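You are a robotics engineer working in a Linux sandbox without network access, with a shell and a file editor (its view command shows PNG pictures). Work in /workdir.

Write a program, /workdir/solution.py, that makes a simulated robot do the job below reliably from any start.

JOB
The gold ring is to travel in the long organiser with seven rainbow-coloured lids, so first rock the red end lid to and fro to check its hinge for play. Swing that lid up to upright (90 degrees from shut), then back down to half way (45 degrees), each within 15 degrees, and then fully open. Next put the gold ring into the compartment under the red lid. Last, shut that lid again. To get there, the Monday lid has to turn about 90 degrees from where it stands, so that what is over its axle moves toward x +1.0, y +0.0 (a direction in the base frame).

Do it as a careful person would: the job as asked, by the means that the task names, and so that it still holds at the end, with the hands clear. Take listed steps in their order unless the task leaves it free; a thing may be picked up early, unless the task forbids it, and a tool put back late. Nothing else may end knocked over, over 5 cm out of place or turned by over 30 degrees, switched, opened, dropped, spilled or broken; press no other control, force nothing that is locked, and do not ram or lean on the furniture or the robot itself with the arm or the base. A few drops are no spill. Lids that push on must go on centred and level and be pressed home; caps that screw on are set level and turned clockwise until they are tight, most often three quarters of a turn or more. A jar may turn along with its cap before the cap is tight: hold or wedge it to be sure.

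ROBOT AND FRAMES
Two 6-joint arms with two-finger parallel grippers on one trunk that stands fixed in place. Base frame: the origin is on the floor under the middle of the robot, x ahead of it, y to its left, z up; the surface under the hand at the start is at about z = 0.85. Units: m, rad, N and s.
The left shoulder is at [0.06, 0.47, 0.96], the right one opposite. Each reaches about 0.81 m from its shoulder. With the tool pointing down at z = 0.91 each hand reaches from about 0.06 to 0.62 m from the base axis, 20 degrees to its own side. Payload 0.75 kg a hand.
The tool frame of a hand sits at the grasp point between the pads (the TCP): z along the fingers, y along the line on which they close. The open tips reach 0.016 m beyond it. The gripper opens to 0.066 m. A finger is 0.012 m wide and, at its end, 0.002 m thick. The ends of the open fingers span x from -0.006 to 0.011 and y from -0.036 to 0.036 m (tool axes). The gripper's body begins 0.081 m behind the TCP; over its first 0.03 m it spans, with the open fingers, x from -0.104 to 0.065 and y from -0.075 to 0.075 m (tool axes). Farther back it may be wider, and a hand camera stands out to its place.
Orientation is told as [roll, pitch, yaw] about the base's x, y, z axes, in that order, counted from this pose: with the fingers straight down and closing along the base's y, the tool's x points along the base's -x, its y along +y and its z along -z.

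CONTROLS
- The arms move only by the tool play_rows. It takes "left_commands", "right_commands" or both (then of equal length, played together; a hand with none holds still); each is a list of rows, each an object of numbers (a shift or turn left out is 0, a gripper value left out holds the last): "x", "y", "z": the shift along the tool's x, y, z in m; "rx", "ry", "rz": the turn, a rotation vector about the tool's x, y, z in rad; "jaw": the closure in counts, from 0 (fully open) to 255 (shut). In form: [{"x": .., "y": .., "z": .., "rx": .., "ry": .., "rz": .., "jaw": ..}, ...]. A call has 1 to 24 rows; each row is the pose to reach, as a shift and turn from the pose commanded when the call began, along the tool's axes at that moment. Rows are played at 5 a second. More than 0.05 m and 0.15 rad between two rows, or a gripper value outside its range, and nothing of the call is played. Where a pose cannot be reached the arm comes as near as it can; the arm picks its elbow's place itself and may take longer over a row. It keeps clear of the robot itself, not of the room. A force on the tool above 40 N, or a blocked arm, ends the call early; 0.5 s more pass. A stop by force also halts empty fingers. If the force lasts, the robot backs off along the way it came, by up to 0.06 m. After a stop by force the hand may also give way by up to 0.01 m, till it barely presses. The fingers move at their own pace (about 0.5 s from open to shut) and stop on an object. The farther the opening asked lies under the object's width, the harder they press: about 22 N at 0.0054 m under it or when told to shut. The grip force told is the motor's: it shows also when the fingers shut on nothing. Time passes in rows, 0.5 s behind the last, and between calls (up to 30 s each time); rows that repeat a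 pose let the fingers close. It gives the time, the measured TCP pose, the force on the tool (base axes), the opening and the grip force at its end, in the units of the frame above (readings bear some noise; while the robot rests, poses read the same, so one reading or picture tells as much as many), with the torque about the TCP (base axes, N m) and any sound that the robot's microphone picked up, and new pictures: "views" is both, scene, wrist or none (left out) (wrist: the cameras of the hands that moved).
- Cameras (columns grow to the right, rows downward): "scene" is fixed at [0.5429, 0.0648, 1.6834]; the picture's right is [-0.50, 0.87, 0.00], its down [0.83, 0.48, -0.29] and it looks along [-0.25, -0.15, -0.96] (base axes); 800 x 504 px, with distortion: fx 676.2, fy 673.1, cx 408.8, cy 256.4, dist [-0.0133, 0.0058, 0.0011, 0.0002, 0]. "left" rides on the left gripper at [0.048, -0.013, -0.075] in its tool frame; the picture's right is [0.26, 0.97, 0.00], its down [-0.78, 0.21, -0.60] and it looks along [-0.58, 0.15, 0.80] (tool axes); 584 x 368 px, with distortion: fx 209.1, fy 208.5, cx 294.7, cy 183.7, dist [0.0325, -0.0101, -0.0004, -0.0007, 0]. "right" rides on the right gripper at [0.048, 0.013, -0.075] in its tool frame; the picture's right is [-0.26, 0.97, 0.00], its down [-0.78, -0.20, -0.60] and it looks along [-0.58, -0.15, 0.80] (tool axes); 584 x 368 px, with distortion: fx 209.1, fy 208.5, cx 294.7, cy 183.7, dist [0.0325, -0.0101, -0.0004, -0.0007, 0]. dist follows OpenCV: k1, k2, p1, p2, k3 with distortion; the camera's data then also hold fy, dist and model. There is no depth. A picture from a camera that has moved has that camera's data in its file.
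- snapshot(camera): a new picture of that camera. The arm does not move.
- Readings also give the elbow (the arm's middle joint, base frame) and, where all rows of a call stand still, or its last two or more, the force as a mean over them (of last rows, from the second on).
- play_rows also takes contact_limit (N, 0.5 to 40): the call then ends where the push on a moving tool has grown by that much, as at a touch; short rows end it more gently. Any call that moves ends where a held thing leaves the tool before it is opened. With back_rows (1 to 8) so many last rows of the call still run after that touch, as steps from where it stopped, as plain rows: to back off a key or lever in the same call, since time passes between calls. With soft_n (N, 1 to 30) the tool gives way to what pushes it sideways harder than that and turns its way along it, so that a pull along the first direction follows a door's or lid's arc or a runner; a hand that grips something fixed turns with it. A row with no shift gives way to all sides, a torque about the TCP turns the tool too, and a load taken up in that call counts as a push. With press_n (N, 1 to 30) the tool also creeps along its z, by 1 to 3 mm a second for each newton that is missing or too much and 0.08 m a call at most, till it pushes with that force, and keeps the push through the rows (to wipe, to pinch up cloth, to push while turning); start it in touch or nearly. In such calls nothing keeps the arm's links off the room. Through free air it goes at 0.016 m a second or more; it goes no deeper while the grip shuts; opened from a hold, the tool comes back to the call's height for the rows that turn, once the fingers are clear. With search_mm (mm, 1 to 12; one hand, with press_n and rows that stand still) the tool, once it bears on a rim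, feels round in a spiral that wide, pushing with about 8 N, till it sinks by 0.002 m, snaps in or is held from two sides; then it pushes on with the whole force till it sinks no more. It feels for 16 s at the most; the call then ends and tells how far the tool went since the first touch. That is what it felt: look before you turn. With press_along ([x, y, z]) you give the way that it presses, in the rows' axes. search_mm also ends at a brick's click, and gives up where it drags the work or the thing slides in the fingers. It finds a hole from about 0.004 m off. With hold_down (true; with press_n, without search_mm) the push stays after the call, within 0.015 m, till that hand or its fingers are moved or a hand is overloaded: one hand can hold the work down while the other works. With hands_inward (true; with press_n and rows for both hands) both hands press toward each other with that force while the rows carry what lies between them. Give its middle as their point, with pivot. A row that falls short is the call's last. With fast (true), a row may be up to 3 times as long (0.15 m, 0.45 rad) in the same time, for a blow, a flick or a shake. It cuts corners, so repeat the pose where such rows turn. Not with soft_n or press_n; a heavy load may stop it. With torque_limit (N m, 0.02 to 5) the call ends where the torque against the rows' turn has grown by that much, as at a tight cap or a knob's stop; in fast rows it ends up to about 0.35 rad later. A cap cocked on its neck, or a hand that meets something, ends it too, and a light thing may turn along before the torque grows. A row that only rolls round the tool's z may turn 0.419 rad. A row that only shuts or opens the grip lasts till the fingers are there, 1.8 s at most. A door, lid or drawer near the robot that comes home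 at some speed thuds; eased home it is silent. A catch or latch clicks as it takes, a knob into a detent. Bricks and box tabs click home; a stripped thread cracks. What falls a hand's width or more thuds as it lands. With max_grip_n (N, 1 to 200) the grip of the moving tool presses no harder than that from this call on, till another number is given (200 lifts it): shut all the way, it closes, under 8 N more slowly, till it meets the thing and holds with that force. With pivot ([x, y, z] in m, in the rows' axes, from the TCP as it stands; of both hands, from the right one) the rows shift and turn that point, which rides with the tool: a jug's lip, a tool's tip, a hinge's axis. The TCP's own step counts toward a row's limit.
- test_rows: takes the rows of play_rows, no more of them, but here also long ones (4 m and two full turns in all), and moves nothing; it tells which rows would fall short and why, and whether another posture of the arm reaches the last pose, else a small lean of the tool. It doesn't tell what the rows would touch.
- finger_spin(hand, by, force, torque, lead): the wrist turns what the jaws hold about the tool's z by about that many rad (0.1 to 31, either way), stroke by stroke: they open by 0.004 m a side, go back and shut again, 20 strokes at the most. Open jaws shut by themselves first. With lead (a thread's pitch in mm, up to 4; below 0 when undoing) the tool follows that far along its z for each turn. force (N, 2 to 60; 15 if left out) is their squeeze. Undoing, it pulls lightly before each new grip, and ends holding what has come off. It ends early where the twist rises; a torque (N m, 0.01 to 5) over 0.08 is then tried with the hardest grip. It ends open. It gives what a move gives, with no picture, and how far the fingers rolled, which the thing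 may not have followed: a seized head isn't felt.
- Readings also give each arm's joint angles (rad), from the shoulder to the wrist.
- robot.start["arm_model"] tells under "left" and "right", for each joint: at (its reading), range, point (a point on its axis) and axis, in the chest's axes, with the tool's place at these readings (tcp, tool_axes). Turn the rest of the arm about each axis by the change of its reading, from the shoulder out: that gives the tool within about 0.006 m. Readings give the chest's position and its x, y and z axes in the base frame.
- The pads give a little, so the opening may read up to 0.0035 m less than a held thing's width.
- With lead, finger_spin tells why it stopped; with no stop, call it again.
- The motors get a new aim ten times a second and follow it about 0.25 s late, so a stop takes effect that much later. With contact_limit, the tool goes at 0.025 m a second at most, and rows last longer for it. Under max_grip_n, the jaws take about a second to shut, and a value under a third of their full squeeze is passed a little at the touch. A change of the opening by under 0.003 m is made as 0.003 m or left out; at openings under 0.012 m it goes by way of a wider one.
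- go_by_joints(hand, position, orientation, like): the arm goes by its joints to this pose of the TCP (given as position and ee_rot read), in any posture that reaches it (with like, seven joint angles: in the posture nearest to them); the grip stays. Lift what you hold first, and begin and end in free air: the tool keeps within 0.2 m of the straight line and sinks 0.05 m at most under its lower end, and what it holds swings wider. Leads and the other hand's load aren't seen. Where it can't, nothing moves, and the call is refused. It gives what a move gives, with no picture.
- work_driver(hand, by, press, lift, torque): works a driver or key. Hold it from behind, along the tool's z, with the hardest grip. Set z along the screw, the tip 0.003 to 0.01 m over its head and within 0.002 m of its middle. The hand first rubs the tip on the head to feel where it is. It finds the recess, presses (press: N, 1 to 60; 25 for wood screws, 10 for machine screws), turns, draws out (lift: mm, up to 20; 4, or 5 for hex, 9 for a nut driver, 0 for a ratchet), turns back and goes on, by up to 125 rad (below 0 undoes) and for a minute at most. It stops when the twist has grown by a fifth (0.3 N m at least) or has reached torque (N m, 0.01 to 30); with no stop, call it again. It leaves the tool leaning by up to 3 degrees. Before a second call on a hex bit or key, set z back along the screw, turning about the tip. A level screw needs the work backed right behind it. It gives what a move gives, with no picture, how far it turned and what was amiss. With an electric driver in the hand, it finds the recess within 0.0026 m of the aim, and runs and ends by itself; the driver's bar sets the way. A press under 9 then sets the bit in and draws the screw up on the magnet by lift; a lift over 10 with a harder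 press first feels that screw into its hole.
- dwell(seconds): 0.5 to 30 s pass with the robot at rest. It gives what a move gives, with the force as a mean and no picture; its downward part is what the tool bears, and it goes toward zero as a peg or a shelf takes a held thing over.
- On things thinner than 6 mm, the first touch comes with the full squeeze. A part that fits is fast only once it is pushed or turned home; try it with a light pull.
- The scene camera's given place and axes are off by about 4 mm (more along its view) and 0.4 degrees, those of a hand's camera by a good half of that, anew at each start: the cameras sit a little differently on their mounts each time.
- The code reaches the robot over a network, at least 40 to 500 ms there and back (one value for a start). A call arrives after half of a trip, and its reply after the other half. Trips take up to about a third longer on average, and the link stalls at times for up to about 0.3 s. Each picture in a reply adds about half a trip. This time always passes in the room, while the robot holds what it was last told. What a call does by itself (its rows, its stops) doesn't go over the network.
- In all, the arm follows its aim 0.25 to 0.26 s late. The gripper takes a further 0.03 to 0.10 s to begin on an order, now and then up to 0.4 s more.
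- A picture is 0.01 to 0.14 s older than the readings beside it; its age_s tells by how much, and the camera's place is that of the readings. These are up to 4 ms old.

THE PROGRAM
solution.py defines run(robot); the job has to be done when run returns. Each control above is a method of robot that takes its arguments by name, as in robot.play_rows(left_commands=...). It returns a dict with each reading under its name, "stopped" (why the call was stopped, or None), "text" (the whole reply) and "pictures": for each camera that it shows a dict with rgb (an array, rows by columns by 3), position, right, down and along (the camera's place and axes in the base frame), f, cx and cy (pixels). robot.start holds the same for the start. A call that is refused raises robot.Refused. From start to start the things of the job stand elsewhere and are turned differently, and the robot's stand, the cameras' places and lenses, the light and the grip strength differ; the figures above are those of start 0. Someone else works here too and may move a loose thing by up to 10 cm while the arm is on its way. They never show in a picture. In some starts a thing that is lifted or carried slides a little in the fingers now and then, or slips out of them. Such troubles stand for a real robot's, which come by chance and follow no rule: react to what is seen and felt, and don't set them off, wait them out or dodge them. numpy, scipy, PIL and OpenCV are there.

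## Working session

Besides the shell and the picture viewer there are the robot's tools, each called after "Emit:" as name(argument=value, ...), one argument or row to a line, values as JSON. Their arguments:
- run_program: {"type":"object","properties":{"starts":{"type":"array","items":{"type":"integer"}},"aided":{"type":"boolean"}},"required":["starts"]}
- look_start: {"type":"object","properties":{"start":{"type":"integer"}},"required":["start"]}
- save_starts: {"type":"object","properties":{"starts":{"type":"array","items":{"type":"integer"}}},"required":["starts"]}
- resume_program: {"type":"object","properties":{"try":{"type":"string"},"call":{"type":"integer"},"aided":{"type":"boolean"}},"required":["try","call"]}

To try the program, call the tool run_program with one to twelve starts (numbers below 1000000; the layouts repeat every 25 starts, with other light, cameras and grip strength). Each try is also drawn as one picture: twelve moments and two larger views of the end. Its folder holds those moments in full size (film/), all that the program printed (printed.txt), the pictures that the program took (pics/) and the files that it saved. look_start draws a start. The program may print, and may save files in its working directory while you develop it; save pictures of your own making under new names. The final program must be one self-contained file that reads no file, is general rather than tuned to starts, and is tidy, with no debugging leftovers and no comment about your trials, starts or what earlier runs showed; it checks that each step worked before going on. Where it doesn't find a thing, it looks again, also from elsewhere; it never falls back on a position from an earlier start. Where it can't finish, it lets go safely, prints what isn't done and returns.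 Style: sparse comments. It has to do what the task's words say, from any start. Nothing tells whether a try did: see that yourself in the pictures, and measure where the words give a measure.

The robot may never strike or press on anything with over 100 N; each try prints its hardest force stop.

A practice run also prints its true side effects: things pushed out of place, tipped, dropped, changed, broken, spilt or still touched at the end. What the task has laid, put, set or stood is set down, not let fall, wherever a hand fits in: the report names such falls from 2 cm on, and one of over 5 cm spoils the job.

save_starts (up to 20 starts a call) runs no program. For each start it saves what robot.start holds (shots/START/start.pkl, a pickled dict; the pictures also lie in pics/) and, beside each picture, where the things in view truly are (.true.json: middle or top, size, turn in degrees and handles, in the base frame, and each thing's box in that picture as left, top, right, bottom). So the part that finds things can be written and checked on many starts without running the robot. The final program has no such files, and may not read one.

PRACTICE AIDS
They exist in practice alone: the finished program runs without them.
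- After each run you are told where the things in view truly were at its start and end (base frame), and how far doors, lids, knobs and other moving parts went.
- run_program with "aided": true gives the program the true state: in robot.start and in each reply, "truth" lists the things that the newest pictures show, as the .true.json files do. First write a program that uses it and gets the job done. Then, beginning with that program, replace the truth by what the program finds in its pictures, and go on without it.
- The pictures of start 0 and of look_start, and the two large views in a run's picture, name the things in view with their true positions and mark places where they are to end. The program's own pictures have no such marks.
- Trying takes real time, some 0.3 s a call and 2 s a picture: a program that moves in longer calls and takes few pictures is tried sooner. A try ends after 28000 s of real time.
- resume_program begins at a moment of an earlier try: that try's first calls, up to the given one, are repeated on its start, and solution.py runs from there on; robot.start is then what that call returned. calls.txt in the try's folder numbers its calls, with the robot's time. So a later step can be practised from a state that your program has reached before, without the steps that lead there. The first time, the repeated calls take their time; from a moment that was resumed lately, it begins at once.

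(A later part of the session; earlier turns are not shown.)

```bash
cd /workdir; ls; ls dev; wc -l dev/p_*.py; cat dev/build.sh
```

```text
__pycache__
dev
pics
runs
shots
solution.py
start0
alog.py
ba.py
base.py
build.sh
drift.py
e1.py
e2.py
e3.py
e4.py
e5.py
e6.py
e7.py
e8.py
e9.py
fing.py
g1.py
geo.py
ik1.py
ik2.py
ik3.py
ik4.py
ik5.py
ik6.py
ik7.py
l1.py
l2.py
l3.py
lay.py
lay2.py
lg.sh
mont.py
old_hand_021.py
old_job_021.py
old_job_024.py
p_arm.py
p_hand.py
p_head.py
p_job.py
p_ring.py
p_vision.py
p_vision_old.py
put.py
r0.py
r1.py
rep.sh
s1.py
s2.py
s3.py
s4.py
sm.py
st1.py
st2.py
t1.py
t2.py
t3.py
tips.py
util.py
vis.py
w1.py
w2.py
w3.py
wells.pkl
x_base.py
x_base_old.py
x_debug.py
x_diag.py
x_fault.py
x_sel.py
   34 dev/p_arm.py
  125 dev/p_hand.py
   70 dev/p_head.py
  440 dev/p_job.py
   90 dev/p_ring.py
  289 dev/p_vision.py
  262 dev/p_vision_old.py
 1310 total
#!/bin/bash
cd /workdir/dev; cat p_head.py p_vision.py > ../solution.py; for f in p_ring.py p_arm.py p_hand.py p_job.py "$@"; do python3 - "$f" <<'P'
import sys
a=open('/workdir/solution.py').read().rstrip('\n'); b=open(sys.argv[1]).read().strip('\n')
open('/workdir/solution.py','w').write(a+'\n\n\n'+b+'\n')
P
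done; python3 -m py_compile ../solution.py
```

```bash
cd /workdir; cat dev/p_job.py
```

```text
FIRST_LOOK, NEXT_LOOK = (0.012, 0.006, 4.0, 4.0), (0.005, 0.0015, 0.8, 2.0)
WELL = np.array([-BOX_DEPTH / 2, 0, 0])
FREE_SPOT = np.array([-0.11, 0.03, -BOX_HEIGHT])
FULLY_OPEN, CARRY_HEIGHT = 120, 0.037
HOOK_AXES, HOOK_POST = aim(-75, 65, 90), np.array([-0.075, 0.02, 0.035])
NAIL = np.array([-0.0012, FULL_OPENING / 2, TIP_Z])
SWING_AXES, SWING_POST = aim(57, 52, -90), np.array([-0.03, -0.055, 0.045])


def raised(pose, height):
    """A pose over a grasp on the counter, drawn back along the fingers to pass the lids' tabs."""
    return pose.moved(height * Z - 1.5 * np.clip(height - 0.004, 0, 0.016) * pose.R[:, 2] * [1, 1, 0])


class Job:
    def __init__(self, robot):
        self.robot = robot
        self.left, self.right = Hand(robot, 'left'), Hand(robot, 'right')
        self.left.other, self.right.other = self.right, self.left
        self.box, self.angle, self.lid_seen = None, 0.0, False
        self.taken = None
        self.left.view()
        self.right.view()

    def at(self, point, axes, part=TIP):
        """The tool's pose that puts a part of it at a point of the box frame."""
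        return self.box * Pose(np.asarray(point) - axes @ part, axes)

    def withdraw(self):
        """Sets the ring down if it is in the fingers, and takes both hands away."""
        if self.taken:
            (hand, pose), self.taken = self.taken, None
            if self.holds_ring(hand):
                self.carry(hand, pose.moved(CARRY_HEIGHT * Z))
                hand.lower(pose.moved(-0.003 * Z))
                hand.grip(2 * RING_RADIUS + 0.008)
                hand.move(pose.moved(CARRY_HEIGHT * Z), step=0.008)
        self.left.park()
        self.right.park()

    def views(self):
        """Pictures of the counter with their cameras' poses: from the fixed camera, then from each hand."""
        self.withdraw()
        view = View(self.robot.snapshot(camera='scene')['pictures']['scene'])
        yield view, view.pose
        for (ahead, lean), hand in itertools.product(((0.4, 20), (0.32, 0), (0.47, 20)), (self.right, self.left)):
            hand.grip(FULL_OPENING)
            hand.move(Pose([ahead, 0.1 * hand.side, COUNTER_Z + 0.17], aim(-25 * hand.side, lean, 0)), step=0.03)
            view = hand.view()
            hand.park()
            yield view, view.read * hand.fix * hand.mount

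    def survey(self):
        for view, eye in self.views():
            self.box = find_box(view, eye)
            if self.box is not None:
                return
        raise Setback('the organiser was not found')

    def look(self, hand, doubt=NEXT_LOOK):
        """Corrects the places of the box and the tool and the lid's angle; tells whether that worked."""
        view = hand.view()
        found = locate_tool(view, self.box.inv() * view.read * hand.fix, hand.mount, doubt)
        if found is None:
            return False
        tool, angle = found
        slew = rotvec((view.read * hand.fix).R @ (self.box * tool).R.T)[2]
        if doubt is NEXT_LOOK or abs(slew) > 0.15:
            self.box = self.box.moved(0, slew * Z)
        self.box = self.box.moved((view.read.p - (self.box * tool).p) * [1, 1, 0])
        hand.fix = view.read.inv() * self.box * tool
        self.lid_seen = angle is not None
        self.angle = angle if self.lid_seen else self.angle
        return True

    def watch(self, hand, point, axes, part=TIP, doubt=FIRST_LOOK, lid=True):
        """Goes to a point from which the box shows and measures the lid, shifting the view if need be."""
        for spot in np.add(point, [(0, 0, 0), (-0.015, -0.015, 0.015), (0, -0.01, 0.04)]):
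            for _ in range(2):
                hand.move(self.at(spot, axes, part))
                found = self.look(hand, doubt)
                if not found or np.linalg.norm(hand.pose(part) - self.box(spot)) < 0.012:
                    break
            if found and (self.lid_seen or not lid):
                return
            doubt = FIRST_LOOK
        raise Setback(f'the {hand.name} camera did not show the organiser')

    def press(self, hand, point, axes, force):
        """Presses on a lid with shut fingers, until the force is reached or a catch clicks."""
        hand.grip(0)
        hand.settle(self.at(point + 0.009 * Z, axes), 0.002)
        goal = self.at(point - 0.002 * Z, axes)
        hand.move(goal, step=0.005)
        for _ in range(18):
            if 'click' in hand.reply['text'] or hand.force[2] > force:
                break
            hand.bear_down(goal(TIP))

    def unlatch(self):
        """The right hand holds the box down while a left fingertip lifts the red lid's tab."""
        holder, hook = self.right, self.left
        axes, spot = aim(90, 35, -90), np.array([-0.04, -2 * LID_PITCH, LID_THICK])
        self.watch(holder, spot + 0.05 * Z, axes)
        if self.angle > 38:
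            return
        self.press(holder, spot, axes, 25)
        hook.grip(FULL_OPENING)
        self.watch(hook, HOOK_POST + 0.02 * Z, HOOK_AXES, NAIL)
        for _ in range(4):
            self.lift_tab(hook)
            self.watch(hook, HOOK_POST, HOOK_AXES, NAIL, NEXT_LOOK)
            if self.angle > 38:
                break
        holder.move(holder.pose.moved(0.05 * Z), step=0.01)
        hook.park()
        if self.angle < 38:
            raise Setback('the red lid did not come open')

    def lift_tab(self, hand):
        def nail(x, z):
            return self.at([x, 0.002, z], HOOK_AXES, NAIL)

        hand.settle(nail(-0.064, 0.004), 0.002)
        self.look(hand)
        hand.settle(nail(-0.058, -0.011))
        hand.move(nail(-0.0455, -0.011), step=0.003)
        for _ in range(30):
            hand.shove(0.005, 3 * X)
            height = self.box.inv()(hand.pose(NAIL))[2]
            if height > 0.004:
                break
        else:
            raise Setback('the tab did not give')
        if height < 0.018:
            hand.move(nail(-0.04, 0.013), nail(-0.027, 0.024), step=0.004)

    def touch(self, angle, side, gap=0.0):
        """The pose at which the shut fingers meet the lid's underside (side 1) or top (side -1) at an angle."""
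        lid = turn(Y, angle)
        spot = np.array([-0.034, -0.005, 0])
        points = (finger_points(0) - TIP) @ SWING_AXES.T @ lid + spot
        heights = points[(points[:, 0] > -LID_LENGTH) & (np.abs(points[:, 1]) < LID_WIDTH / 2), 2]
        spot[2] = -heights.max() - gap if side > 0 else LID_THICK - heights.min() + gap
        return self.at(lid @ spot, SWING_AXES)

    def swing(self, side, target, within):
        """The right fingers come in from the side and nudge the lid up (side 1) or down (side -1) to an angle."""
        hand = self.right
        for _ in range(3):
            if side * (target - self.angle) < within:
                break
            aside = -0.028 * self.box.R[:, 1]
            start, end = self.touch(self.angle, side, 0.007), self.touch(target, side, 0.007)
            hand.settle(start.moved(aside), 0.003)
            hand.settle(start, 0.003)
            hand.move(*[self.touch(angle, side) for angle in np.linspace(self.angle, target, 7)], step=0.004)
            hand.move(end, end.moved(aside), step=0.008)
            self.watch(hand, SWING_POST, SWING_AXES, doubt=NEXT_LOOK)
        if abs(self.angle - target) > within + 4:
            raise Setback(f'the red lid stands at {self.angle:.0f} degrees, not {target}')

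    def view_hinge(self):
        self.left.park()
        self.right.grip(0)
        self.watch(self.right, SWING_POST, SWING_AXES)

    def begin_swing(self):
        if self.angle < 38:
            self.unlatch()
        self.view_hinge()
        if self.angle < 33:
            raise Setback('the red lid is too far down')

    def rock(self):
        if self.angle > 98:
            self.draw_down(55)
        self.begin_swing()
        self.swing(1, 88, 6)
        self.swing(-1, 45, 7)

    def open_fully(self):
        self.begin_swing()
        self.swing(1, FULLY_OPEN, 4)

    def clearance(self, poses, opening, angle):
        """The gripper's least distances from the box and its lid, and from the room for other things behind it."""
        points = np.vstack([(self.box.inv() * pose)(gripper_points(opening)) for pose in poses])
        box = min(distance(points, [-depth, -6.5 * LID_PITCH, bottom], [0, 0.0185, LID_THICK])
                  for depth, bottom in ((BOX_DEPTH, -1), (LID_LENGTH, 0)))
        lid = distance(points @ turn(Y, angle), LID_CORNERS[0], LID_CORNERS[-1])
        return min(box, lid), distance(points, [0.055, -1, -1], [1, 1, 0.06])

    def level_axes(self, hand, heading, lean):
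        """Level jaws, with the camera on the side from which it sees the row of lids."""
        return aim(-hand.side * heading, lean, 180 if hand is self.left else 0)

    def across(self, hand, point, leans):
        """The steepest axes with the jaws across the box that reach a point well: (ease, lean, axes)."""
        options = []
        for lean in leans:
            axes = self.level_axes(hand, min(85, 100 - 0.7 * lean), lean)
            options.append((min(hand.bend(self.at(point, axes)), 1.15) - 0.004 * lean, lean, axes))
        return max(options, key=lambda option: option[0])

    def post(self, hand):
        return WELL + ([-0.015, 0.025, 0.02] if hand is self.left else [-0.05, -0.06, 0.02])

    def best_grasp(self, ring, angle, margins, options):
        """The best of (hand, axes for taking the ring, axes and point for setting it down), or None."""
        best, most = None, -np.inf
        for hand, take, put, point in options:
            pose = Pose(ring - take @ TIP - RING_HEIGHT / 2 * Z, take)
            room, behind = self.clearance([raised(pose, rise) for rise in (0.004, 0.02, 0.04)], RING_OPENING, angle)
            ease = hand.bend(pose, self.at(point, put)) if room > margins[0] and behind > margins[1] else 0
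            score = (min(ease, 1.15) + 30 * min(room, 0.015) + 8 * min(behind, 0.01)
                     - 0.2 * np.arccos(-take[2, 2]) + 0.05 * np.abs(take[:, 1] @ put[:, 1]))
            if ease > 0.78 and score > most:
                best, most = (hand, take, put), score
        return best

    def plan_stowing(self, ring, margin):
        """One hand takes the ring and puts it in, tilting it by 20 degrees at most."""
        options = []
        for hand in (self.left, self.right):
            _, lean, put = self.across(hand, WELL, (15, 25, 35, 40))
            options += [(hand, self.level_axes(hand, heading, lean - less), put, WELL)
                        for heading in range(0, 121, 15) for less in (0, 10, 20) if lean > less]
        return self.best_grasp(ring, FULLY_OPEN, (margin, 0), options)

    def shift_ring(self, ring):
        """Moves the ring to the free counter in front of the box."""
        options = [(hand, axes, axes, FREE_SPOT) for hand in (self.left, self.right) for lean in (10, 25, 40)
                   for heading in range(-15, 136, 15) for axes in [aim(-hand.side * heading, lean, 0)]]
        plan = self.best_grasp(ring, self.angle, (0.004 if self.angle > 70 else -0.002, -1), options)
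        if plan:
            hand, axes, _ = plan
            self.take_ring(hand, ring, axes)
            self.taken = hand, self.taken[1].moved((self.box(FREE_SPOT) - ring) * [1, 1, 0])
            self.withdraw()
        elif self.angle > 70:
            self.draw_down(55)
        else:
            raise Setback('the ring lies out of reach')

    def make_room(self):
        """Moves the ring away first if the open lid would be in the way of taking it."""
        ring = self.spot_ring()
        if not self.plan_stowing(ring, 0.011):
            self.shift_ring(ring)

    def spot_ring(self):
        """The ring's place on the counter, or None if it lies in the open compartment."""
        best, most, inside = None, 0.07, False
        for number, (view, eye) in enumerate(self.views()):
            box = find_box(view, eye)
            if box is not None:
                self.box = self.box if number else box
                eye = self.box * box.inv() * eye
                inside |= self.angle > 100 and gold_in_compartment(view, self.box.inv() * eye)
            # A hand's camera is less sure of the compartment, so it searches the counter as well.
            if inside and not number:
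                break
            ring, strength = find_ring(view, eye)
            if strength > most and np.linalg.norm((ring - self.box(WELL))[:2]) > 0.018:
                best, most = ring, strength
            if most > 0.115:
                return best
        if inside:
            return None
        if best is None:
            self.topple_ring()
            raise Setback('the ring was not found lying flat')
        return best

    def topple_ring(self):
        """Tips the ring over with a fingertip if it stands on its edge."""
        def stroke(centre, way, axes):
            return [Pose(centre + ahead * way + rise * Z - axes @ TIP, axes)
                    for ahead, rise in ((-0.018, 0.05), (-0.016, 0), (0.008, 0), (0.008, 0.05))]

        def room(point):
            return distance(self.box.inv()([point]), [-LID_LENGTH, -6.5 * LID_PITCH, -1], [0.04, 0.0185, 1])

        options = []
        for ring, axis in standing_rings(*next(self.views())):
            for hand, way in itertools.product((self.left, self.right), (axis, -axis)):
                axes = aim(-45 * hand.side, 20, 0)
                poses = stroke(ring, way, axes)
                ease = hand.bend(*poses) if min(self.clearance(poses, 0, self.angle)) > 0.002 else 0
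                if 0 < room(ring) < 0.16 and ease > 0.78:
                    score = min(ease, 1.15) + 10 * room(ring + 0.014 * way) - 20 * room(ring)
                    options.append((score, hand, ring, way, axes))
        if not options:
            return
        _, hand, ring, way, axes = max(options, key=lambda option: option[0])
        hand.grip(FULL_OPENING)
        hand.move(*[Pose(ring + rise * Z - axes @ TIP, axes) for rise in (0.1, 0.07)], step=0.03)
        view = hand.view()
        hand.grip(0)
        for centre, _ in standing_rings(view, view.read * hand.fix * hand.mount):
            if np.linalg.norm(centre - ring) < 0.025:
                hand.move(*stroke(centre, way, axes), step=0.005)
                return

    def holds_ring(self, hand):
        return 0.015 < hand.opening < 0.024

    def take_ring(self, hand, ring, axes):
        """Takes the ring by its outside; gives its centre in the tool frame."""
        sole = min((finger_points(0) - TIP) @ axes[2])
        grasp = TIP + axes.T @ ((sole + RING_HEIGHT / 2) * Z - RING_SETBACK * (axes[:, 2] * [1, 1, 0]))

        def over(height):
            return raised(Pose(ring - axes @ grasp, axes), height)

        def sighted(doubt):
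            view = hand.view()
            place = sight_ring(view, view.read * hand.fix * hand.mount, ring, np.array([doubt, doubt, doubt / 2]))
            if place is None:
                raise Setback('the ring is not where it was')
            return place

        hand.move(over(0.11), over(0.08), step=0.03)
        hand.grip(FULL_OPENING)
        ring = sighted(0.014)
        hand.grip(RING_OPENING)
        for height, doubt in ((0.03, 0.006), (0.012, 0.004)):
            hand.settle(over(height), 0.002)
            ring = sighted(doubt)
        hand.lower(over(0.004), over(-0.004))
        clear = raised(hand.pose, 0.02)
        self.taken = hand, clear.moved(-0.02 * Z)
        hand.grip(0)
        hand.move(clear, clear.moved((CARRY_HEIGHT - 0.02) * Z), step=0.008)
        self.check_grip(hand)
        return grasp

    def check_grip(self, hand):
        if not self.holds_ring(hand):
            raise Setback('the ring is not in the fingers')

    def carry(self, hand, goal):
        """Moves the ring as low as the box and its lid allow."""
        for rise in (0, 0.012, 0.025, 0.04, 0.055):
            path = between(hand.pose.moved(rise * Z), goal.moved(rise * Z), 0.008, 0.2)
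            if self.clearance(path, 2 * RING_RADIUS, self.angle)[0] > 0.007:
                break
        hand.move(hand.pose.moved(rise * Z), path[-1], goal)

    def put_ring(self, hand, grasp, axes):
        self.carry(hand, self.at(self.post(hand), axes, grasp))
        self.watch(hand, self.post(hand), axes, grasp, lid=False)
        self.check_grip(hand)
        if self.angle < 100:
            raise Setback('the red lid is no longer open')
        hand.move(self.at(WELL + [-0.03, 0, 0.016], axes, grasp), self.at(WELL + 0.014 * Z, axes, grasp))
        self.look(hand)
        # The fingers stop just short of the rim, where they would wedge and lift the box.
        slant = axes[:, 2] * [1, 1, 0]
        spot = WELL + 0.0015 * X + 0.003 * slant
        for height, within in ((0.011, 0.002), (0.004, 0.004)):
            hand.settle(self.at(spot + height * Z, axes, grasp), within)
        self.check_grip(hand)
        hand.move(self.at(spot + (0.01 * np.linalg.norm(slant) - 0.008) * Z, axes, grasp), step=0.004)
        hand.grip(2 * RING_RADIUS + 0.0035)
        if self.holds_ring(hand):
            raise Setback('the ring stayed in the fingers')
        self.taken = None
        hand.move(hand.pose.moved(-0.03 * hand.pose.R[:, 2]), step=0.006)

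    def stow_ring(self):
        for _ in range(6):
            ring = self.spot_ring()
            if ring is None:
                return
            plan = self.plan_stowing(ring, 0.005)
            if not plan:
                self.shift_ring(ring)
            elif self.angle < 100:
                self.open_fully()
            else:
                hand, take, put = plan
                self.put_ring(hand, self.take_ring(hand, ring, take), put)
        raise Setback('the ring is not in the compartment')

    def draw_down(self, target):
        """The far pad of the open jaws draws the lid down to about an angle; gives the hand that did it."""
        behind = np.array([0.004, 0, 0.05])
        ease, hand, axes = max(((ease + 0.1 * (hand is self.left), hand, axes) for hand in (self.left, self.right)
                                for ease, _, axes in [self.across(hand, behind, (25, 35, 45, 50))]), key=lambda o: o[0])
        hand.other.park()
        hand.grip(FULL_OPENING)
        self.watch(hand, self.post(hand) + 0.035 * Z, axes, lid=False)
        if self.angle > target + 14:
            pad = np.array([TIP_X, FULL_OPENING / 2 * np.sign(axes[0, 1]), TIP_Z])
            arc = [turn(Y, angle) @ [-0.036, 0, 0.005] + max(0, -0.016 * np.cos(np.radians(angle))) * X
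                   for angle in np.linspace(self.angle, target, 12)]
            start = arc[0] + 0.01 * X
            hand.move(self.at([start[0], 0, 0.062], axes, pad), self.at(start + 0.003 * Z, axes, pad), step=0.01)
            hand.move(*[self.at(point, axes, pad) for point in arc], step=0.005)
            hand.move(hand.pose.moved(0.03 * Z))
            self.watch(hand, self.post(hand) + 0.025 * Z, axes, doubt=NEXT_LOOK)
            if self.angle > target + 24:
                raise Setback('the red lid did not come down')
        return hand

    def shut(self):
        hand = self.draw_down(6)
        spot = np.array([-0.04, 0, LID_THICK])
        self.press(hand, spot, self.across(hand, spot, (15, 25, 35))[2], 34)
        hand.move(hand.pose.moved(0.03 * Z), step=0.008)
        self.view_hinge()
        if self.angle > 2.5:
            raise Setback('the red lid is not home')

    def attempt(self, name, step, needs_box=True):
        """Tries a step until it works, looking afresh after each setback; tells whether it did."""
        for again in range(5):
            try:
                if needs_box and (again or self.box is None):
                    self.survey()
                step()
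                return True
            except (Setback, self.robot.Refused) as trouble:
                print(f'Setback while {name}: {trouble}.')
        return False


def run(robot):
    job = Job(robot)
    steps = [('rocking the red lid', job.rock), ('opening it fully', job.open_fully),
             ('putting the ring in', job.stow_ring), ('shutting the lid', job.shut)]
    job.attempt('making room for the lid', job.make_room)
    while steps and job.attempt(*steps[0]):
        del steps[0]
    undone = [name for name, _ in steps]
    if not job.attempt('clearing the hands', job.withdraw, needs_box=False):
        undone.append('clearing the hands')
    print('Not done: ' + ', '.join(undone) + '.' if undone else 'Done.')
```

```bash
cd /workdir; cat dev/p_head.py dev/p_ring.py
```

```text
"""Rock the red lid of the pill organiser, put the gold ring under it and shut it."""
import itertools

import cv2
import numpy as np
from scipy.optimize import least_squares
from scipy.spatial.transform import Rotation

COUNTER_Z = 0.85
DOWN = np.diag([-1.0, 1.0, -1.0])
X, Y, Z = np.eye(3)
TIP_X, TIP_Z = 0.0037, 0.016
TIP = np.array([TIP_X, 0, TIP_Z])
FULL_OPENING = 0.066

# Box frame: origin mid-hinge of the red lid, x away from the lids' tabs, y toward the red end.
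BOX_HEIGHT, BOX_DEPTH = 0.024, 0.045
LID_LENGTH, LID_WIDTH, LID_THICK, LID_PITCH = 0.052, 0.0325, 0.003, 0.03467
EDGE_BIAS, MAP_CELL = 0.4, 0.0007
RING_RADIUS, RING_HEIGHT, RING_OPENING, RING_SETBACK = 0.011, 0.006, 0.038, 0.004
LID_HUES = np.array([1.0, 24.0, 47.0, 125.0, 174.0, 222.0, 270.0])
LID_HUE_SPAN = np.array([13.0, 11.0, 13.0, 28.0, 20.0, 20.0, 24.0])
LID_MIN_SAT = np.array([0.42, 0.48, 0.48, 0.25, 0.3, 0.33, 0.25])


class Setback(Exception):
    """A step went wrong in a way that a fresh attempt may mend."""


def turn(axis, degrees):
    return Rotation.from_rotvec(np.radians(degrees) * np.asarray(axis, float)).as_matrix()


def aim(heading, lean, roll):
    """Tool axes with the fingers leaning toward a heading; roll 0 puts the camera on the low side."""
    return turn(Z, heading) @ turn(Y, -lean) @ turn(Z, roll) @ DOWN


def rotvec(matrix):
    return Rotation.from_matrix(matrix).as_rotvec()


def unit(v):
    return v / np.linalg.norm(v, axis=-1, keepdims=True)


class Pose:
    def __init__(self, p=(0, 0, 0), R=np.eye(3)):
        self.p, self.R = np.array(p, float), np.array(R, float)

    def __mul__(self, other):
        return Pose(self(other.p), self.R @ other.R)

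    def __call__(self, points):
        return np.asarray(points, float) @ self.R.T + self.p

    def inv(self):
        return Pose(-self.p @ self.R, self.R.T)

    def moved(self, shift, spin=(0, 0, 0)):
        return Pose(self.p + shift, Rotation.from_rotvec(spin).as_matrix() @ self.R)


def between(a, b, shift, spin):
    """Evenly spaced poses from after a up to b."""
    way, twist = b.p - a.p, rotvec(b.R @ a.R.T)
    count = max(1, int(np.ceil(max(np.linalg.norm(way) / shift, np.linalg.norm(twist) / spin))))
    return [a.moved(way * i / count, twist * i / count) for i in range(1, count + 1)]


def goldness(view):
    red, green, blue = cv2.split(view.rgb + 0.03)
    return np.log((red + green) / (2 * blue)) * (np.abs(view.hue - 38) < 30)


def level_grid(xs, ys, z):
    return np.stack(np.broadcast_arrays(xs[:, None], ys[None], z), -1)


def gold_in_compartment(view, eye):
    opening = eye.inv()(level_grid(np.linspace(-0.04, -0.005, 36), np.linspace(-0.011, 0.012, 24), 0.0))
    gold = sample(goldness(view), view.pixels(opening))
    return np.percentile(gold, 90) - np.median(gold) > 0.05


def gold_map(view, eye, height):
    """A level grid at a height over the counter within the arms' reach, and how golden it looks."""
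    plane = level_grid(np.arange(0.18, 0.72, MAP_CELL), np.arange(-0.34, 0.34, MAP_CELL), COUNTER_Z + height)
    seen = eye.inv()(plane)
    pixels = view.pixels(seen)
    shown = (seen[..., 2] > 0.02) & (pixels > 0).all(2) & (pixels < view.dark.shape[::-1]).all(2)
    return plane, cv2.GaussianBlur(sample(goldness(view), pixels) * shown, (0, 0), 1.0)


def standing_rings(view, eye):
    """Gold patches that could be the ring on its edge: (centre, axis)."""
    plane, gold = gold_map(view, eye, RING_RADIUS)
    mask = cv2.morphologyEx((gold > 0.4).astype(np.uint8), cv2.MORPH_CLOSE, np.ones((5, 5), np.uint8))
    _, labels, stats, _ = cv2.connectedComponentsWithStats(mask)
    for i in np.flatnonzero(stats[1:, cv2.CC_STAT_AREA] > 100) + 1:
        points = plane[labels == i]
        _, axis, along = np.linalg.eigh(np.cov(points.T))[1].T
        if 0.016 < np.ptp(points @ along) < 0.032:
            yield points.mean(0), axis


def find_ring(view, eye):
    """The best trace of a ring lying flat on the counter: (place, strength)."""
    plane, gold = gold_map(view, eye, RING_HEIGHT / 2)

    def circle(radius):
        angles = np.linspace(0, 2 * np.pi, 16, endpoint=False)
        offsets = np.round(radius / MAP_CELL * np.c_[np.cos(angles), np.sin(angles)]).astype(int)
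        return np.array([np.roll(gold, -offset, (0, 1)) for offset in offsets])

    band = circle(RING_RADIUS - 0.0008) - np.maximum(circle(RING_RADIUS + 0.005), circle(RING_RADIUS - 0.006))
    strength = np.sort(band, 0)[2:10].mean(0)
    best = np.unravel_index(strength.argmax(), strength.shape)
    return plane[best], strength[best]


RING_POINTS = np.array([[(RING_RADIUS - inset) * np.cos(angle), (RING_RADIUS - inset) * np.sin(angle), z]
                        for angle in np.linspace(0, 2 * np.pi, 48)
                        for inset, z in ((0, 0), (0.0007, 0.0027), (0.0007, -0.0027))])


def sight_ring(view, eye, guess, spread):
    """The centre of a level ring near guess from its outline in a close picture, or None."""
    def model(centre):
        return view.pixels(eye.inv()(RING_POINTS + centre))

    mask = cv2.morphologyEx((goldness(view) > 0.3).astype(np.uint8), cv2.MORPH_CLOSE, np.ones((5, 5), np.uint8))
    count, labels, stats, centres = cv2.connectedComponentsWithStats(mask)
    near_robot = cv2.dilate(cv2.morphologyEx(view.dark.astype(np.uint8), cv2.MORPH_OPEN, np.ones((5, 5), np.uint8)),
                            np.ones((7, 7), np.uint8))
    angles = np.linspace(0, 2 * np.pi, 32, endpoint=False)
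    normals = np.c_[np.cos(angles), np.sin(angles)]
    best, least = None, 2.5
    for i in np.flatnonzero(stats[1:, cv2.CC_STAT_AREA] > 40) + 1:
        ray = view.rays(centres[i])[0] @ eye.R.T
        start = eye.p + ray * (guess[2] - eye.p[2]) / min(ray[2], -0.05) - guess
        if np.linalg.norm(start) > 3 * spread[0] + RING_RADIUS:
            continue
        hull = cv2.convexHull(cv2.findNonZero((labels == i).astype(np.uint8)))
        points, _ = outline(view, cv2.fillConvexPoly(np.zeros(mask.shape, np.uint8), hull, 1))
        if len(points) < 30:
            continue
        extremes = points[(points @ normals.T).argmax(0)]
        free = near_robot[extremes[:, 1].astype(int), extremes[:, 0].astype(int)] == 0
        if free.sum() < 14:
            continue

        def gaps(v):
            return ((extremes * normals).sum(1) - (model(guess + v) @ normals.T).max(0))[free] - 0.6

        v = robust_fit(gaps, robust_fit(gaps, start, spread, 3.0), spread, 0.7)
        misfit = np.percentile(np.abs(gaps(v)), 70) + 0.1 * (v[2] / spread[2]) ** 2
        if misfit < least:
            best, least = guess + v, misfit
    return best
```

```bash
cd /workdir; cat dev/p_arm.py dev/p_hand.py; cat dev/x_debug.py dev/x_fault.py dev/x_sel.py; cat dev/lg.sh
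```

```text
class Chain:
    """An arm's kinematics."""

    def __init__(self, model, chest):
        used = [i for i, axis in enumerate(model['axis']) if np.linalg.norm(axis) > 0.5]
        self.used = used
        self.rest = np.array(model['at'])[used]
        self.limits = np.array(model['range'])[used]
        self.points = chest(np.array(model['point'])[used])
        self.axes = unit(np.array(model['axis'])[used] @ chest.R.T)
        self.tool = chest * Pose(model['tcp'], Rotation.from_matrix(np.array(model['tool_axes']).T).as_matrix())

    def forward(self, q):
        turns = Rotation.from_rotvec(self.axes * (q - self.rest)[:, None]).as_matrix()
        p, R, points, axes = np.zeros(3), np.eye(3), [], []
        for point, axis, step in zip(self.points, self.axes, turns):
            points.append(p + R @ point)
            axes.append(R @ axis)
            p, R = p + R @ (point - step @ point), R @ step
        tool = Pose(p, R) * self.tool
        return tool, np.hstack([np.cross(axes, tool.p - np.array(points)), axes]).T

    def solve(self, pose, q):
        """Joint angles for the pose, found from q on, or None."""
        for _ in range(30):
            tool, J = self.forward(q)
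            error = np.r_[pose.p - tool.p, rotvec(pose.R @ tool.R.T)]
            if np.abs(error).max() < 2e-5:
                return q
            step = J.T @ np.linalg.solve(J @ J.T + 1e-5 * np.eye(6), error)
            q = np.clip(q + step * min(1, 0.4 / np.abs(step).max()), *self.limits.T)
        return None


class Hand:
    """Moves an arm by the true pose of its tool, allowing for the joints' friction."""

    def __init__(self, robot, name):
        self.robot, self.name, self.reply, self.other = robot, name, robot.start, None
        self.side = 1 if name == 'left' else -1
        self.chain = Chain(robot.start['arm_model'][name],
                           Pose(robot.start['chest position'], np.array(robot.start['chest axes']).T))
        self.command = self.read
        self.given_mount = self.mount = self.read.inv() * View(robot.start['pictures'][name]).pose
        self.fix = Pose()
        # How far each joint's command leads it while it turns backward and forward.
        self.slack = np.array([[-3, -33, -8, -3, -8, -3], [3, 8, 10, 3, 3, 3]]) / 1000

    @property
    def read(self):
        return Pose(self.reply[self.name + '_position'],
                    Rotation.from_euler('xyz', self.reply[self.name + '_ee_rot']).as_matrix() @ DOWN)

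    @property
    def pose(self):
        return self.read * self.fix

    @property
    def opening(self):
        return self.reply[self.name + '_grip_width']

    @property
    def force(self):
        return np.array(self.reply[self.name + '_force'])

    def joints(self, pose, near=None):
        if near is None:
            near = np.array(self.reply[self.name + '_joint angles'])[self.chain.used]
        q = self.chain.solve(pose, near)
        if q is None:
            raise Setback(f'the {self.name} arm cannot reach')
        return q

    def bend(self, *goals):
        """The elbow's least angle at goals reached in turn, 0 if out of reach. A stretched arm reads forces badly."""
        q, pose, least = self.chain.rest, self.chain.tool, np.pi
        for goal in goals:
            for pose in between(pose, goal * self.fix.inv(), 0.1, 0.5):
                q = self.chain.solve(pose, q)
                if q is None:
                    return 0.0
            least = min(least, q[2] if q[4] > 0.25 and abs(q[5]) < 2.9 else 0.0)
        return least

    def play(self, commands, jaw=None):
        poses = [pose for a, b in zip([self.command] + commands, commands) for pose in between(a, b, 0.045, 0.14)]
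        for first in range(0, len(poses), 24):
            rows = []
            for pose in poses[first:first + 24]:
                step = self.command.inv() * pose
                rows.append(dict(zip(('x', 'y', 'z', 'rx', 'ry', 'rz'), np.r_[step.p, rotvec(step.R)].tolist())))
                if jaw is not None:
                    rows[-1]['jaw'] = jaw
            self.reply = self.other.reply = self.robot.play_rows(**{self.name + '_commands': rows})
            self.command = pose
            if self.reply['stopped']:
                self.command, self.other.command = self.read, self.other.read
                raise Setback(f'the {self.name} arm was stopped')

    def grip(self, opening):
        self.play([self.command] * 3, jaw=round(255 * (1 - opening / FULL_OPENING)))

    def move(self, *goals, step=0.02):
        path = [self.read]
        for goal in goals:
            path += between(path[-1], goal * self.fix.inv(), step, 6 * step)
        q = self.joints(self.read)
        lead = self.joints(self.command) - q
        anchor, way, commands = q, np.zeros(6), []
        for pose in path[1:]:
            last, q = q, self.joints(pose, q)
            turning = np.abs(q - anchor) > 0.001
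            way = np.where(turning, np.sign(q - anchor), way)
            anchor = np.where(turning, q, anchor)
            before, lead = lead, np.select([way < 0, way > 0], self.slack, lead)
            if np.abs(lead - before)[1] > 0.01:
                commands.append(self.chain.forward(last + lead)[0])
            commands.append(self.chain.forward(q + lead)[0])
        self.play(commands)
        return way

    def settle(self, goal, within=0.0012):
        """Goes to a pose in free air as exactly as the arm can, learning its slack."""
        for _ in range(4):
            way = self.move(goal)
            lead = self.joints(self.command) - self.joints(self.read)
            self.slack += 0.6 * (lead - self.slack) * np.array([way < 0, way > 0])
            if np.linalg.norm(self.pose.p - goal.p) < within:
                break

    def shove(self, rise, bias=np.zeros(3)):
        """Moves the command up or down against something, easing off any sideways force."""
        self.play([self.command.moved(rise * Z + 0.0001 * (self.force + bias) * [1, 1, 0])])

    def bear_down(self, spot):
        """Presses harder on a spot. The soft arm stretches under the load, so the command draws back."""
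        outward = unit((spot - self.chain.points[0]) * [1, 1, 0])
        self.play([self.command.moved(0.6 * (spot - self.pose(TIP)) * [1, 1, 0] - 0.007 * (Z + 0.25 * outward))])

    def lower(self, *goals):
        """Sinks to the last pose, or until the fingers rest on something."""
        self.move(*goals, step=0.004)
        for _ in range(4):
            if self.pose.p[2] < goals[-1].p[2] + 0.001 or self.force[2] > 11:
                break
            self.shove(-0.003)

    def park(self):
        rest = Pose([0.25, 0.29 * self.side, COUNTER_Z + 0.21], DOWN)
        if np.linalg.norm(self.pose.p - rest.p) > 0.03:
            back = self.pose.moved(-0.025 * self.pose.R[:, 2])
            self.move(back, back.moved(max(0.001, COUNTER_Z + 0.12 - back.p[2]) * Z), rest, step=0.03)

    def view(self):
        view = View(self.robot.snapshot(camera=self.name)['pictures'][self.name])
        view.read = view.pose * self.given_mount.inv()
        if self.mount is self.given_mount:
            self.mount = find_mount(view, self.mount, self.opening) or self.mount
        return view
import pickle, sys, traceback
np.set_printoptions(precision=1, suppress=True, linewidth=200)
_LOG=open('log.txt','w'); _PICS=[]; _S={'n':0,'snap':None}
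def _log(*a): print('[%d]'%_S['n'],*a,file=_LOG,flush=True)
def _truth(r,name):
    for x in r.get('truth') or []:
        if x['name']==name: return x
def _tr():
    r=_S['snap']; t=_truth(r,'Monday lid'); o=_truth(r,'weekly pill organiser'); g=_truth(r,'gold ring')
    return 'T '+' '.join(str(x) for x in (t and t['now'], t and t['pivot'], o and (o['yaw'],o['tilt']), g and (g['centre'],g['tilt'])) if x is not None) if r.get('truth') else ''
class _Robot:
    def __init__(s,r): s.r=r; s.start=r.start; s.Refused=r.Refused
    def snapshot(s,**k):
        _S['n']+=1; _S['snap']=r=s.r.snapshot(**k); return r
    def play_rows(s,**k):
        _S['n']+=1; r=s.r.play_rows(**k)
        for l in r['text'].split('\n'):
            if not l.startswith(('left','right','time','chest')) and l.strip(): _log('  said',l[:160])
        return r
    def __getattr__(s,n): return getattr(s.r,n)
def _wrap(owner,name,after=None,before=None):
    f=owner[name] if isinstance(owner,dict) else getattr(owner,name)
    def g(*a,**k):
        if before: before(*a,**k)
        r=f(*a,**k)
        if after: after(r,*a,**k)
        return r
    g.raw=f
    if isinstance(owner,dict): owner[name]=g
    else: setattr(owner,name,g)
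def _pic():
    return next(iter(_S['snap']['pictures'].values()))
def _loc(r,view,guess,mount,doubt):
    _PICS.append(dict(n=_S['n'],kind='box',pic=_pic(),guess=(guess.p,guess.R),mount=(mount.p,mount.R),doubt=doubt,res=r and ((r[0].p,r[0].R),r[1]),truth=_S['snap'].get('truth')))
    if r is None: _log('look FAILED',_tr())
    else: _log('look d',(r[0].p-guess.p)*1e3,np.degrees(rotvec(r[0].R@guess.R.T)),'ang',r[1] and round(r[1],1),_tr())
def _sight(r,view,eye,guess,spread,*a):
    _PICS.append(dict(n=_S['n'],kind='ring',pic=_pic(),eye=(eye.p,eye.R),guess=guess,spread=spread,res=r,truth=_S['snap'].get('truth')))
    _log('ring',None if r is None else (r*1e3,'d',(r-guess)*1e3,round(getattr(sight_ring,'debug',[0])[0],2)),_tr())
_wrap(globals(),'locate_tool',_loc); _wrap(globals(),'sight_ring',_sight)
_wrap(globals(),'find_ring',lambda r,*a,**k:_log('find_ring',r and (r[0]*1e3,round(float(r[1]),2)),_tr()))
_wrap(globals(),'gold_in_compartment',lambda r,*a:_log('find_ring in well?',r,_tr()))
_sr=standing_rings
def standing_rings(v,e):
    r=list(_sr(v,e)); _log('standing',[(c*1e3,a*100) for c,a in r],_tr()); return r
def _mv(r,h,*g,**k):
    _log('  ',h.name[0],'move err',(h.pose.p-g[-1].p)*1e3,'F',h.force,'el %.2f'%h.reply[h.name+'_joint angles'][3])
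_wrap(Hand,'move',_mv)
_wrap(Hand,'shove',lambda r,h,*a:_log('  ',h.name[0],'shove',h.pose.p*1e3,'F',h.force))
_wrap(Hand,'bear_down',lambda r,h,s:_log('  ',h.name[0],'shove down',(h.pose(TIP)-s)*1e3,'F',h.force))
_wrap(Hand,'grip',lambda r,h,o:_log('  ',h.name[0],'grip %.1f -> %.1f'%(o*1e3,h.opening*1e3)))
for _n in ('survey','unlatch','lift_tab','swing','take_ring','put_ring','draw_down','shift_ring','shut','press','topple_ring'):
    _wrap(Job,_n,before=lambda j,*a,_n=_n,**k:_log('==',_n,[x.name if isinstance(x,Hand) else x for x in a if isinstance(x,(int,float,Hand))]))
_wrap(Setback,'__init__',lambda r,e,m:_log('!! SETBACK',m))
_wrap(Job,'best_grasp',lambda r,j,ring,*a:_log('plan',*((r[0].name,'take',r[1][:,2]*100,'put',r[2][:,2]*100) if r else ('none',)),'ring in box',j.box.inv()(ring)*1e3))
_run=run
def run(robot):
    try: _run(_Robot(robot))
    except Exception as e:
        _log(traceback.format_exc()); print('EXC',repr(e))
    finally: pickle.dump(_PICS,open('looks.pkl','wb'))
import os
_START=None
_F={'count':{}}
def _once(key,n=1):
    _F['count'][key]=_F['count'].get(key,0)+1
    return _F['count'][key]==n
def _install(robot):
    plan=FAULTS
    seed=int(abs(robot.start['pictures']['scene']['position'][0])*1e6+abs(robot.start['pictures']['scene']['position'][1])*1e7)
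    rng=np.random.default_rng(seed)
    fault=plan[rng.integers(len(plan))]
    _log('!! FAULT',fault); print('FAULT',fault)
    if fault=='dark':
        snap=_Robot.snapshot
        def snapshot(s,**k):
            r=snap(s,**k)
            if k['camera']=='scene': r['pictures']['scene']['rgb']=r['pictures']['scene']['rgb']*0+120
            return r
        _Robot.snapshot=snapshot
    if fault=='drop':
        carry=Job.carry
        def c(j,h,goal):
            if _once('drop'):
                f=rng.uniform(0.2,1.0); _log('!! FAULT drop at',f)
                p=h.pose; carry(j,h,p.moved(f*(goal.p-p.p),f*rotvec(goal.R@p.R.T)))
                h.grip(0.03); h.grip(0)
            carry(j,h,goal)
        Job.carry=c
    if fault=='drop2':
        pr=Job.put_ring
        def p(j,h,grasp,axes):
            if _once('drop'):
                j.carry(h,j.at(j.post(h),axes,grasp)); j.watch(h,j.post(h),axes,grasp,lid=False)
                f=rng.uniform(0,1.6); _log('!! FAULT drop2 at',f)
                a,b,c=j.post(h),WELL+[-0.03,0,0.016],WELL+0.014*Z
                h.move(*[j.at(q,axes,grasp) for q in ([a+f*(b-a)] if f<1 else [b,b+(f-1)*(c-b)])])
                h.grip(0.03); h.grip(0)
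                h.move(*[j.at(q,axes,grasp) for q in ([b,c] if f<1 else [c])]); j.check_grip(h)
            pr(j,h,grasp,axes)
        Job.put_ring=p
    if fault=='boxmoved':
        un=Job.unlatch
        def u(j):
            if _once('b'):
                a=rng.uniform(0,6.28); d=rng.uniform(0.02,0.1); y=rng.uniform(-0.3,0.3); _log('!! FAULT box',a,d,y)
                j.box=j.box.moved([d*np.cos(a),d*np.sin(a),0],y*Z)
            un(j)
        Job.unlatch=u
    if fault=='ringmoved':
        tk=Job.take_ring
        def t(j,h,ring,axes):
            if _once('r'):
                a=rng.uniform(1.0,4.0); d=rng.uniform(0.02,0.06); _log('!! FAULT ring',a,d)
                ring=ring+j.box.R@[d*np.cos(a),d*np.sin(a),0]
            return tk(j,h,ring,axes)
        Job.take_ring=t
    if fault=='over':
        sw=Job.swing
        def s(j,side,target,within):
            if _once('s'):
                sw(j,1,120,4); raise Setback('injected')
            sw(j,side,target,within)
        Job.swing=s
_run2=run
def run(robot):
    _install(robot); _run2(robot)
FAULTS=['drop2']
#!/bin/bash
# lg.sh RUN [grep -v pattern]
grep -v -E "${2:-move err|shove}" /workdir/runs/$1*/log.txt | cut -c1-${3:-190}
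```

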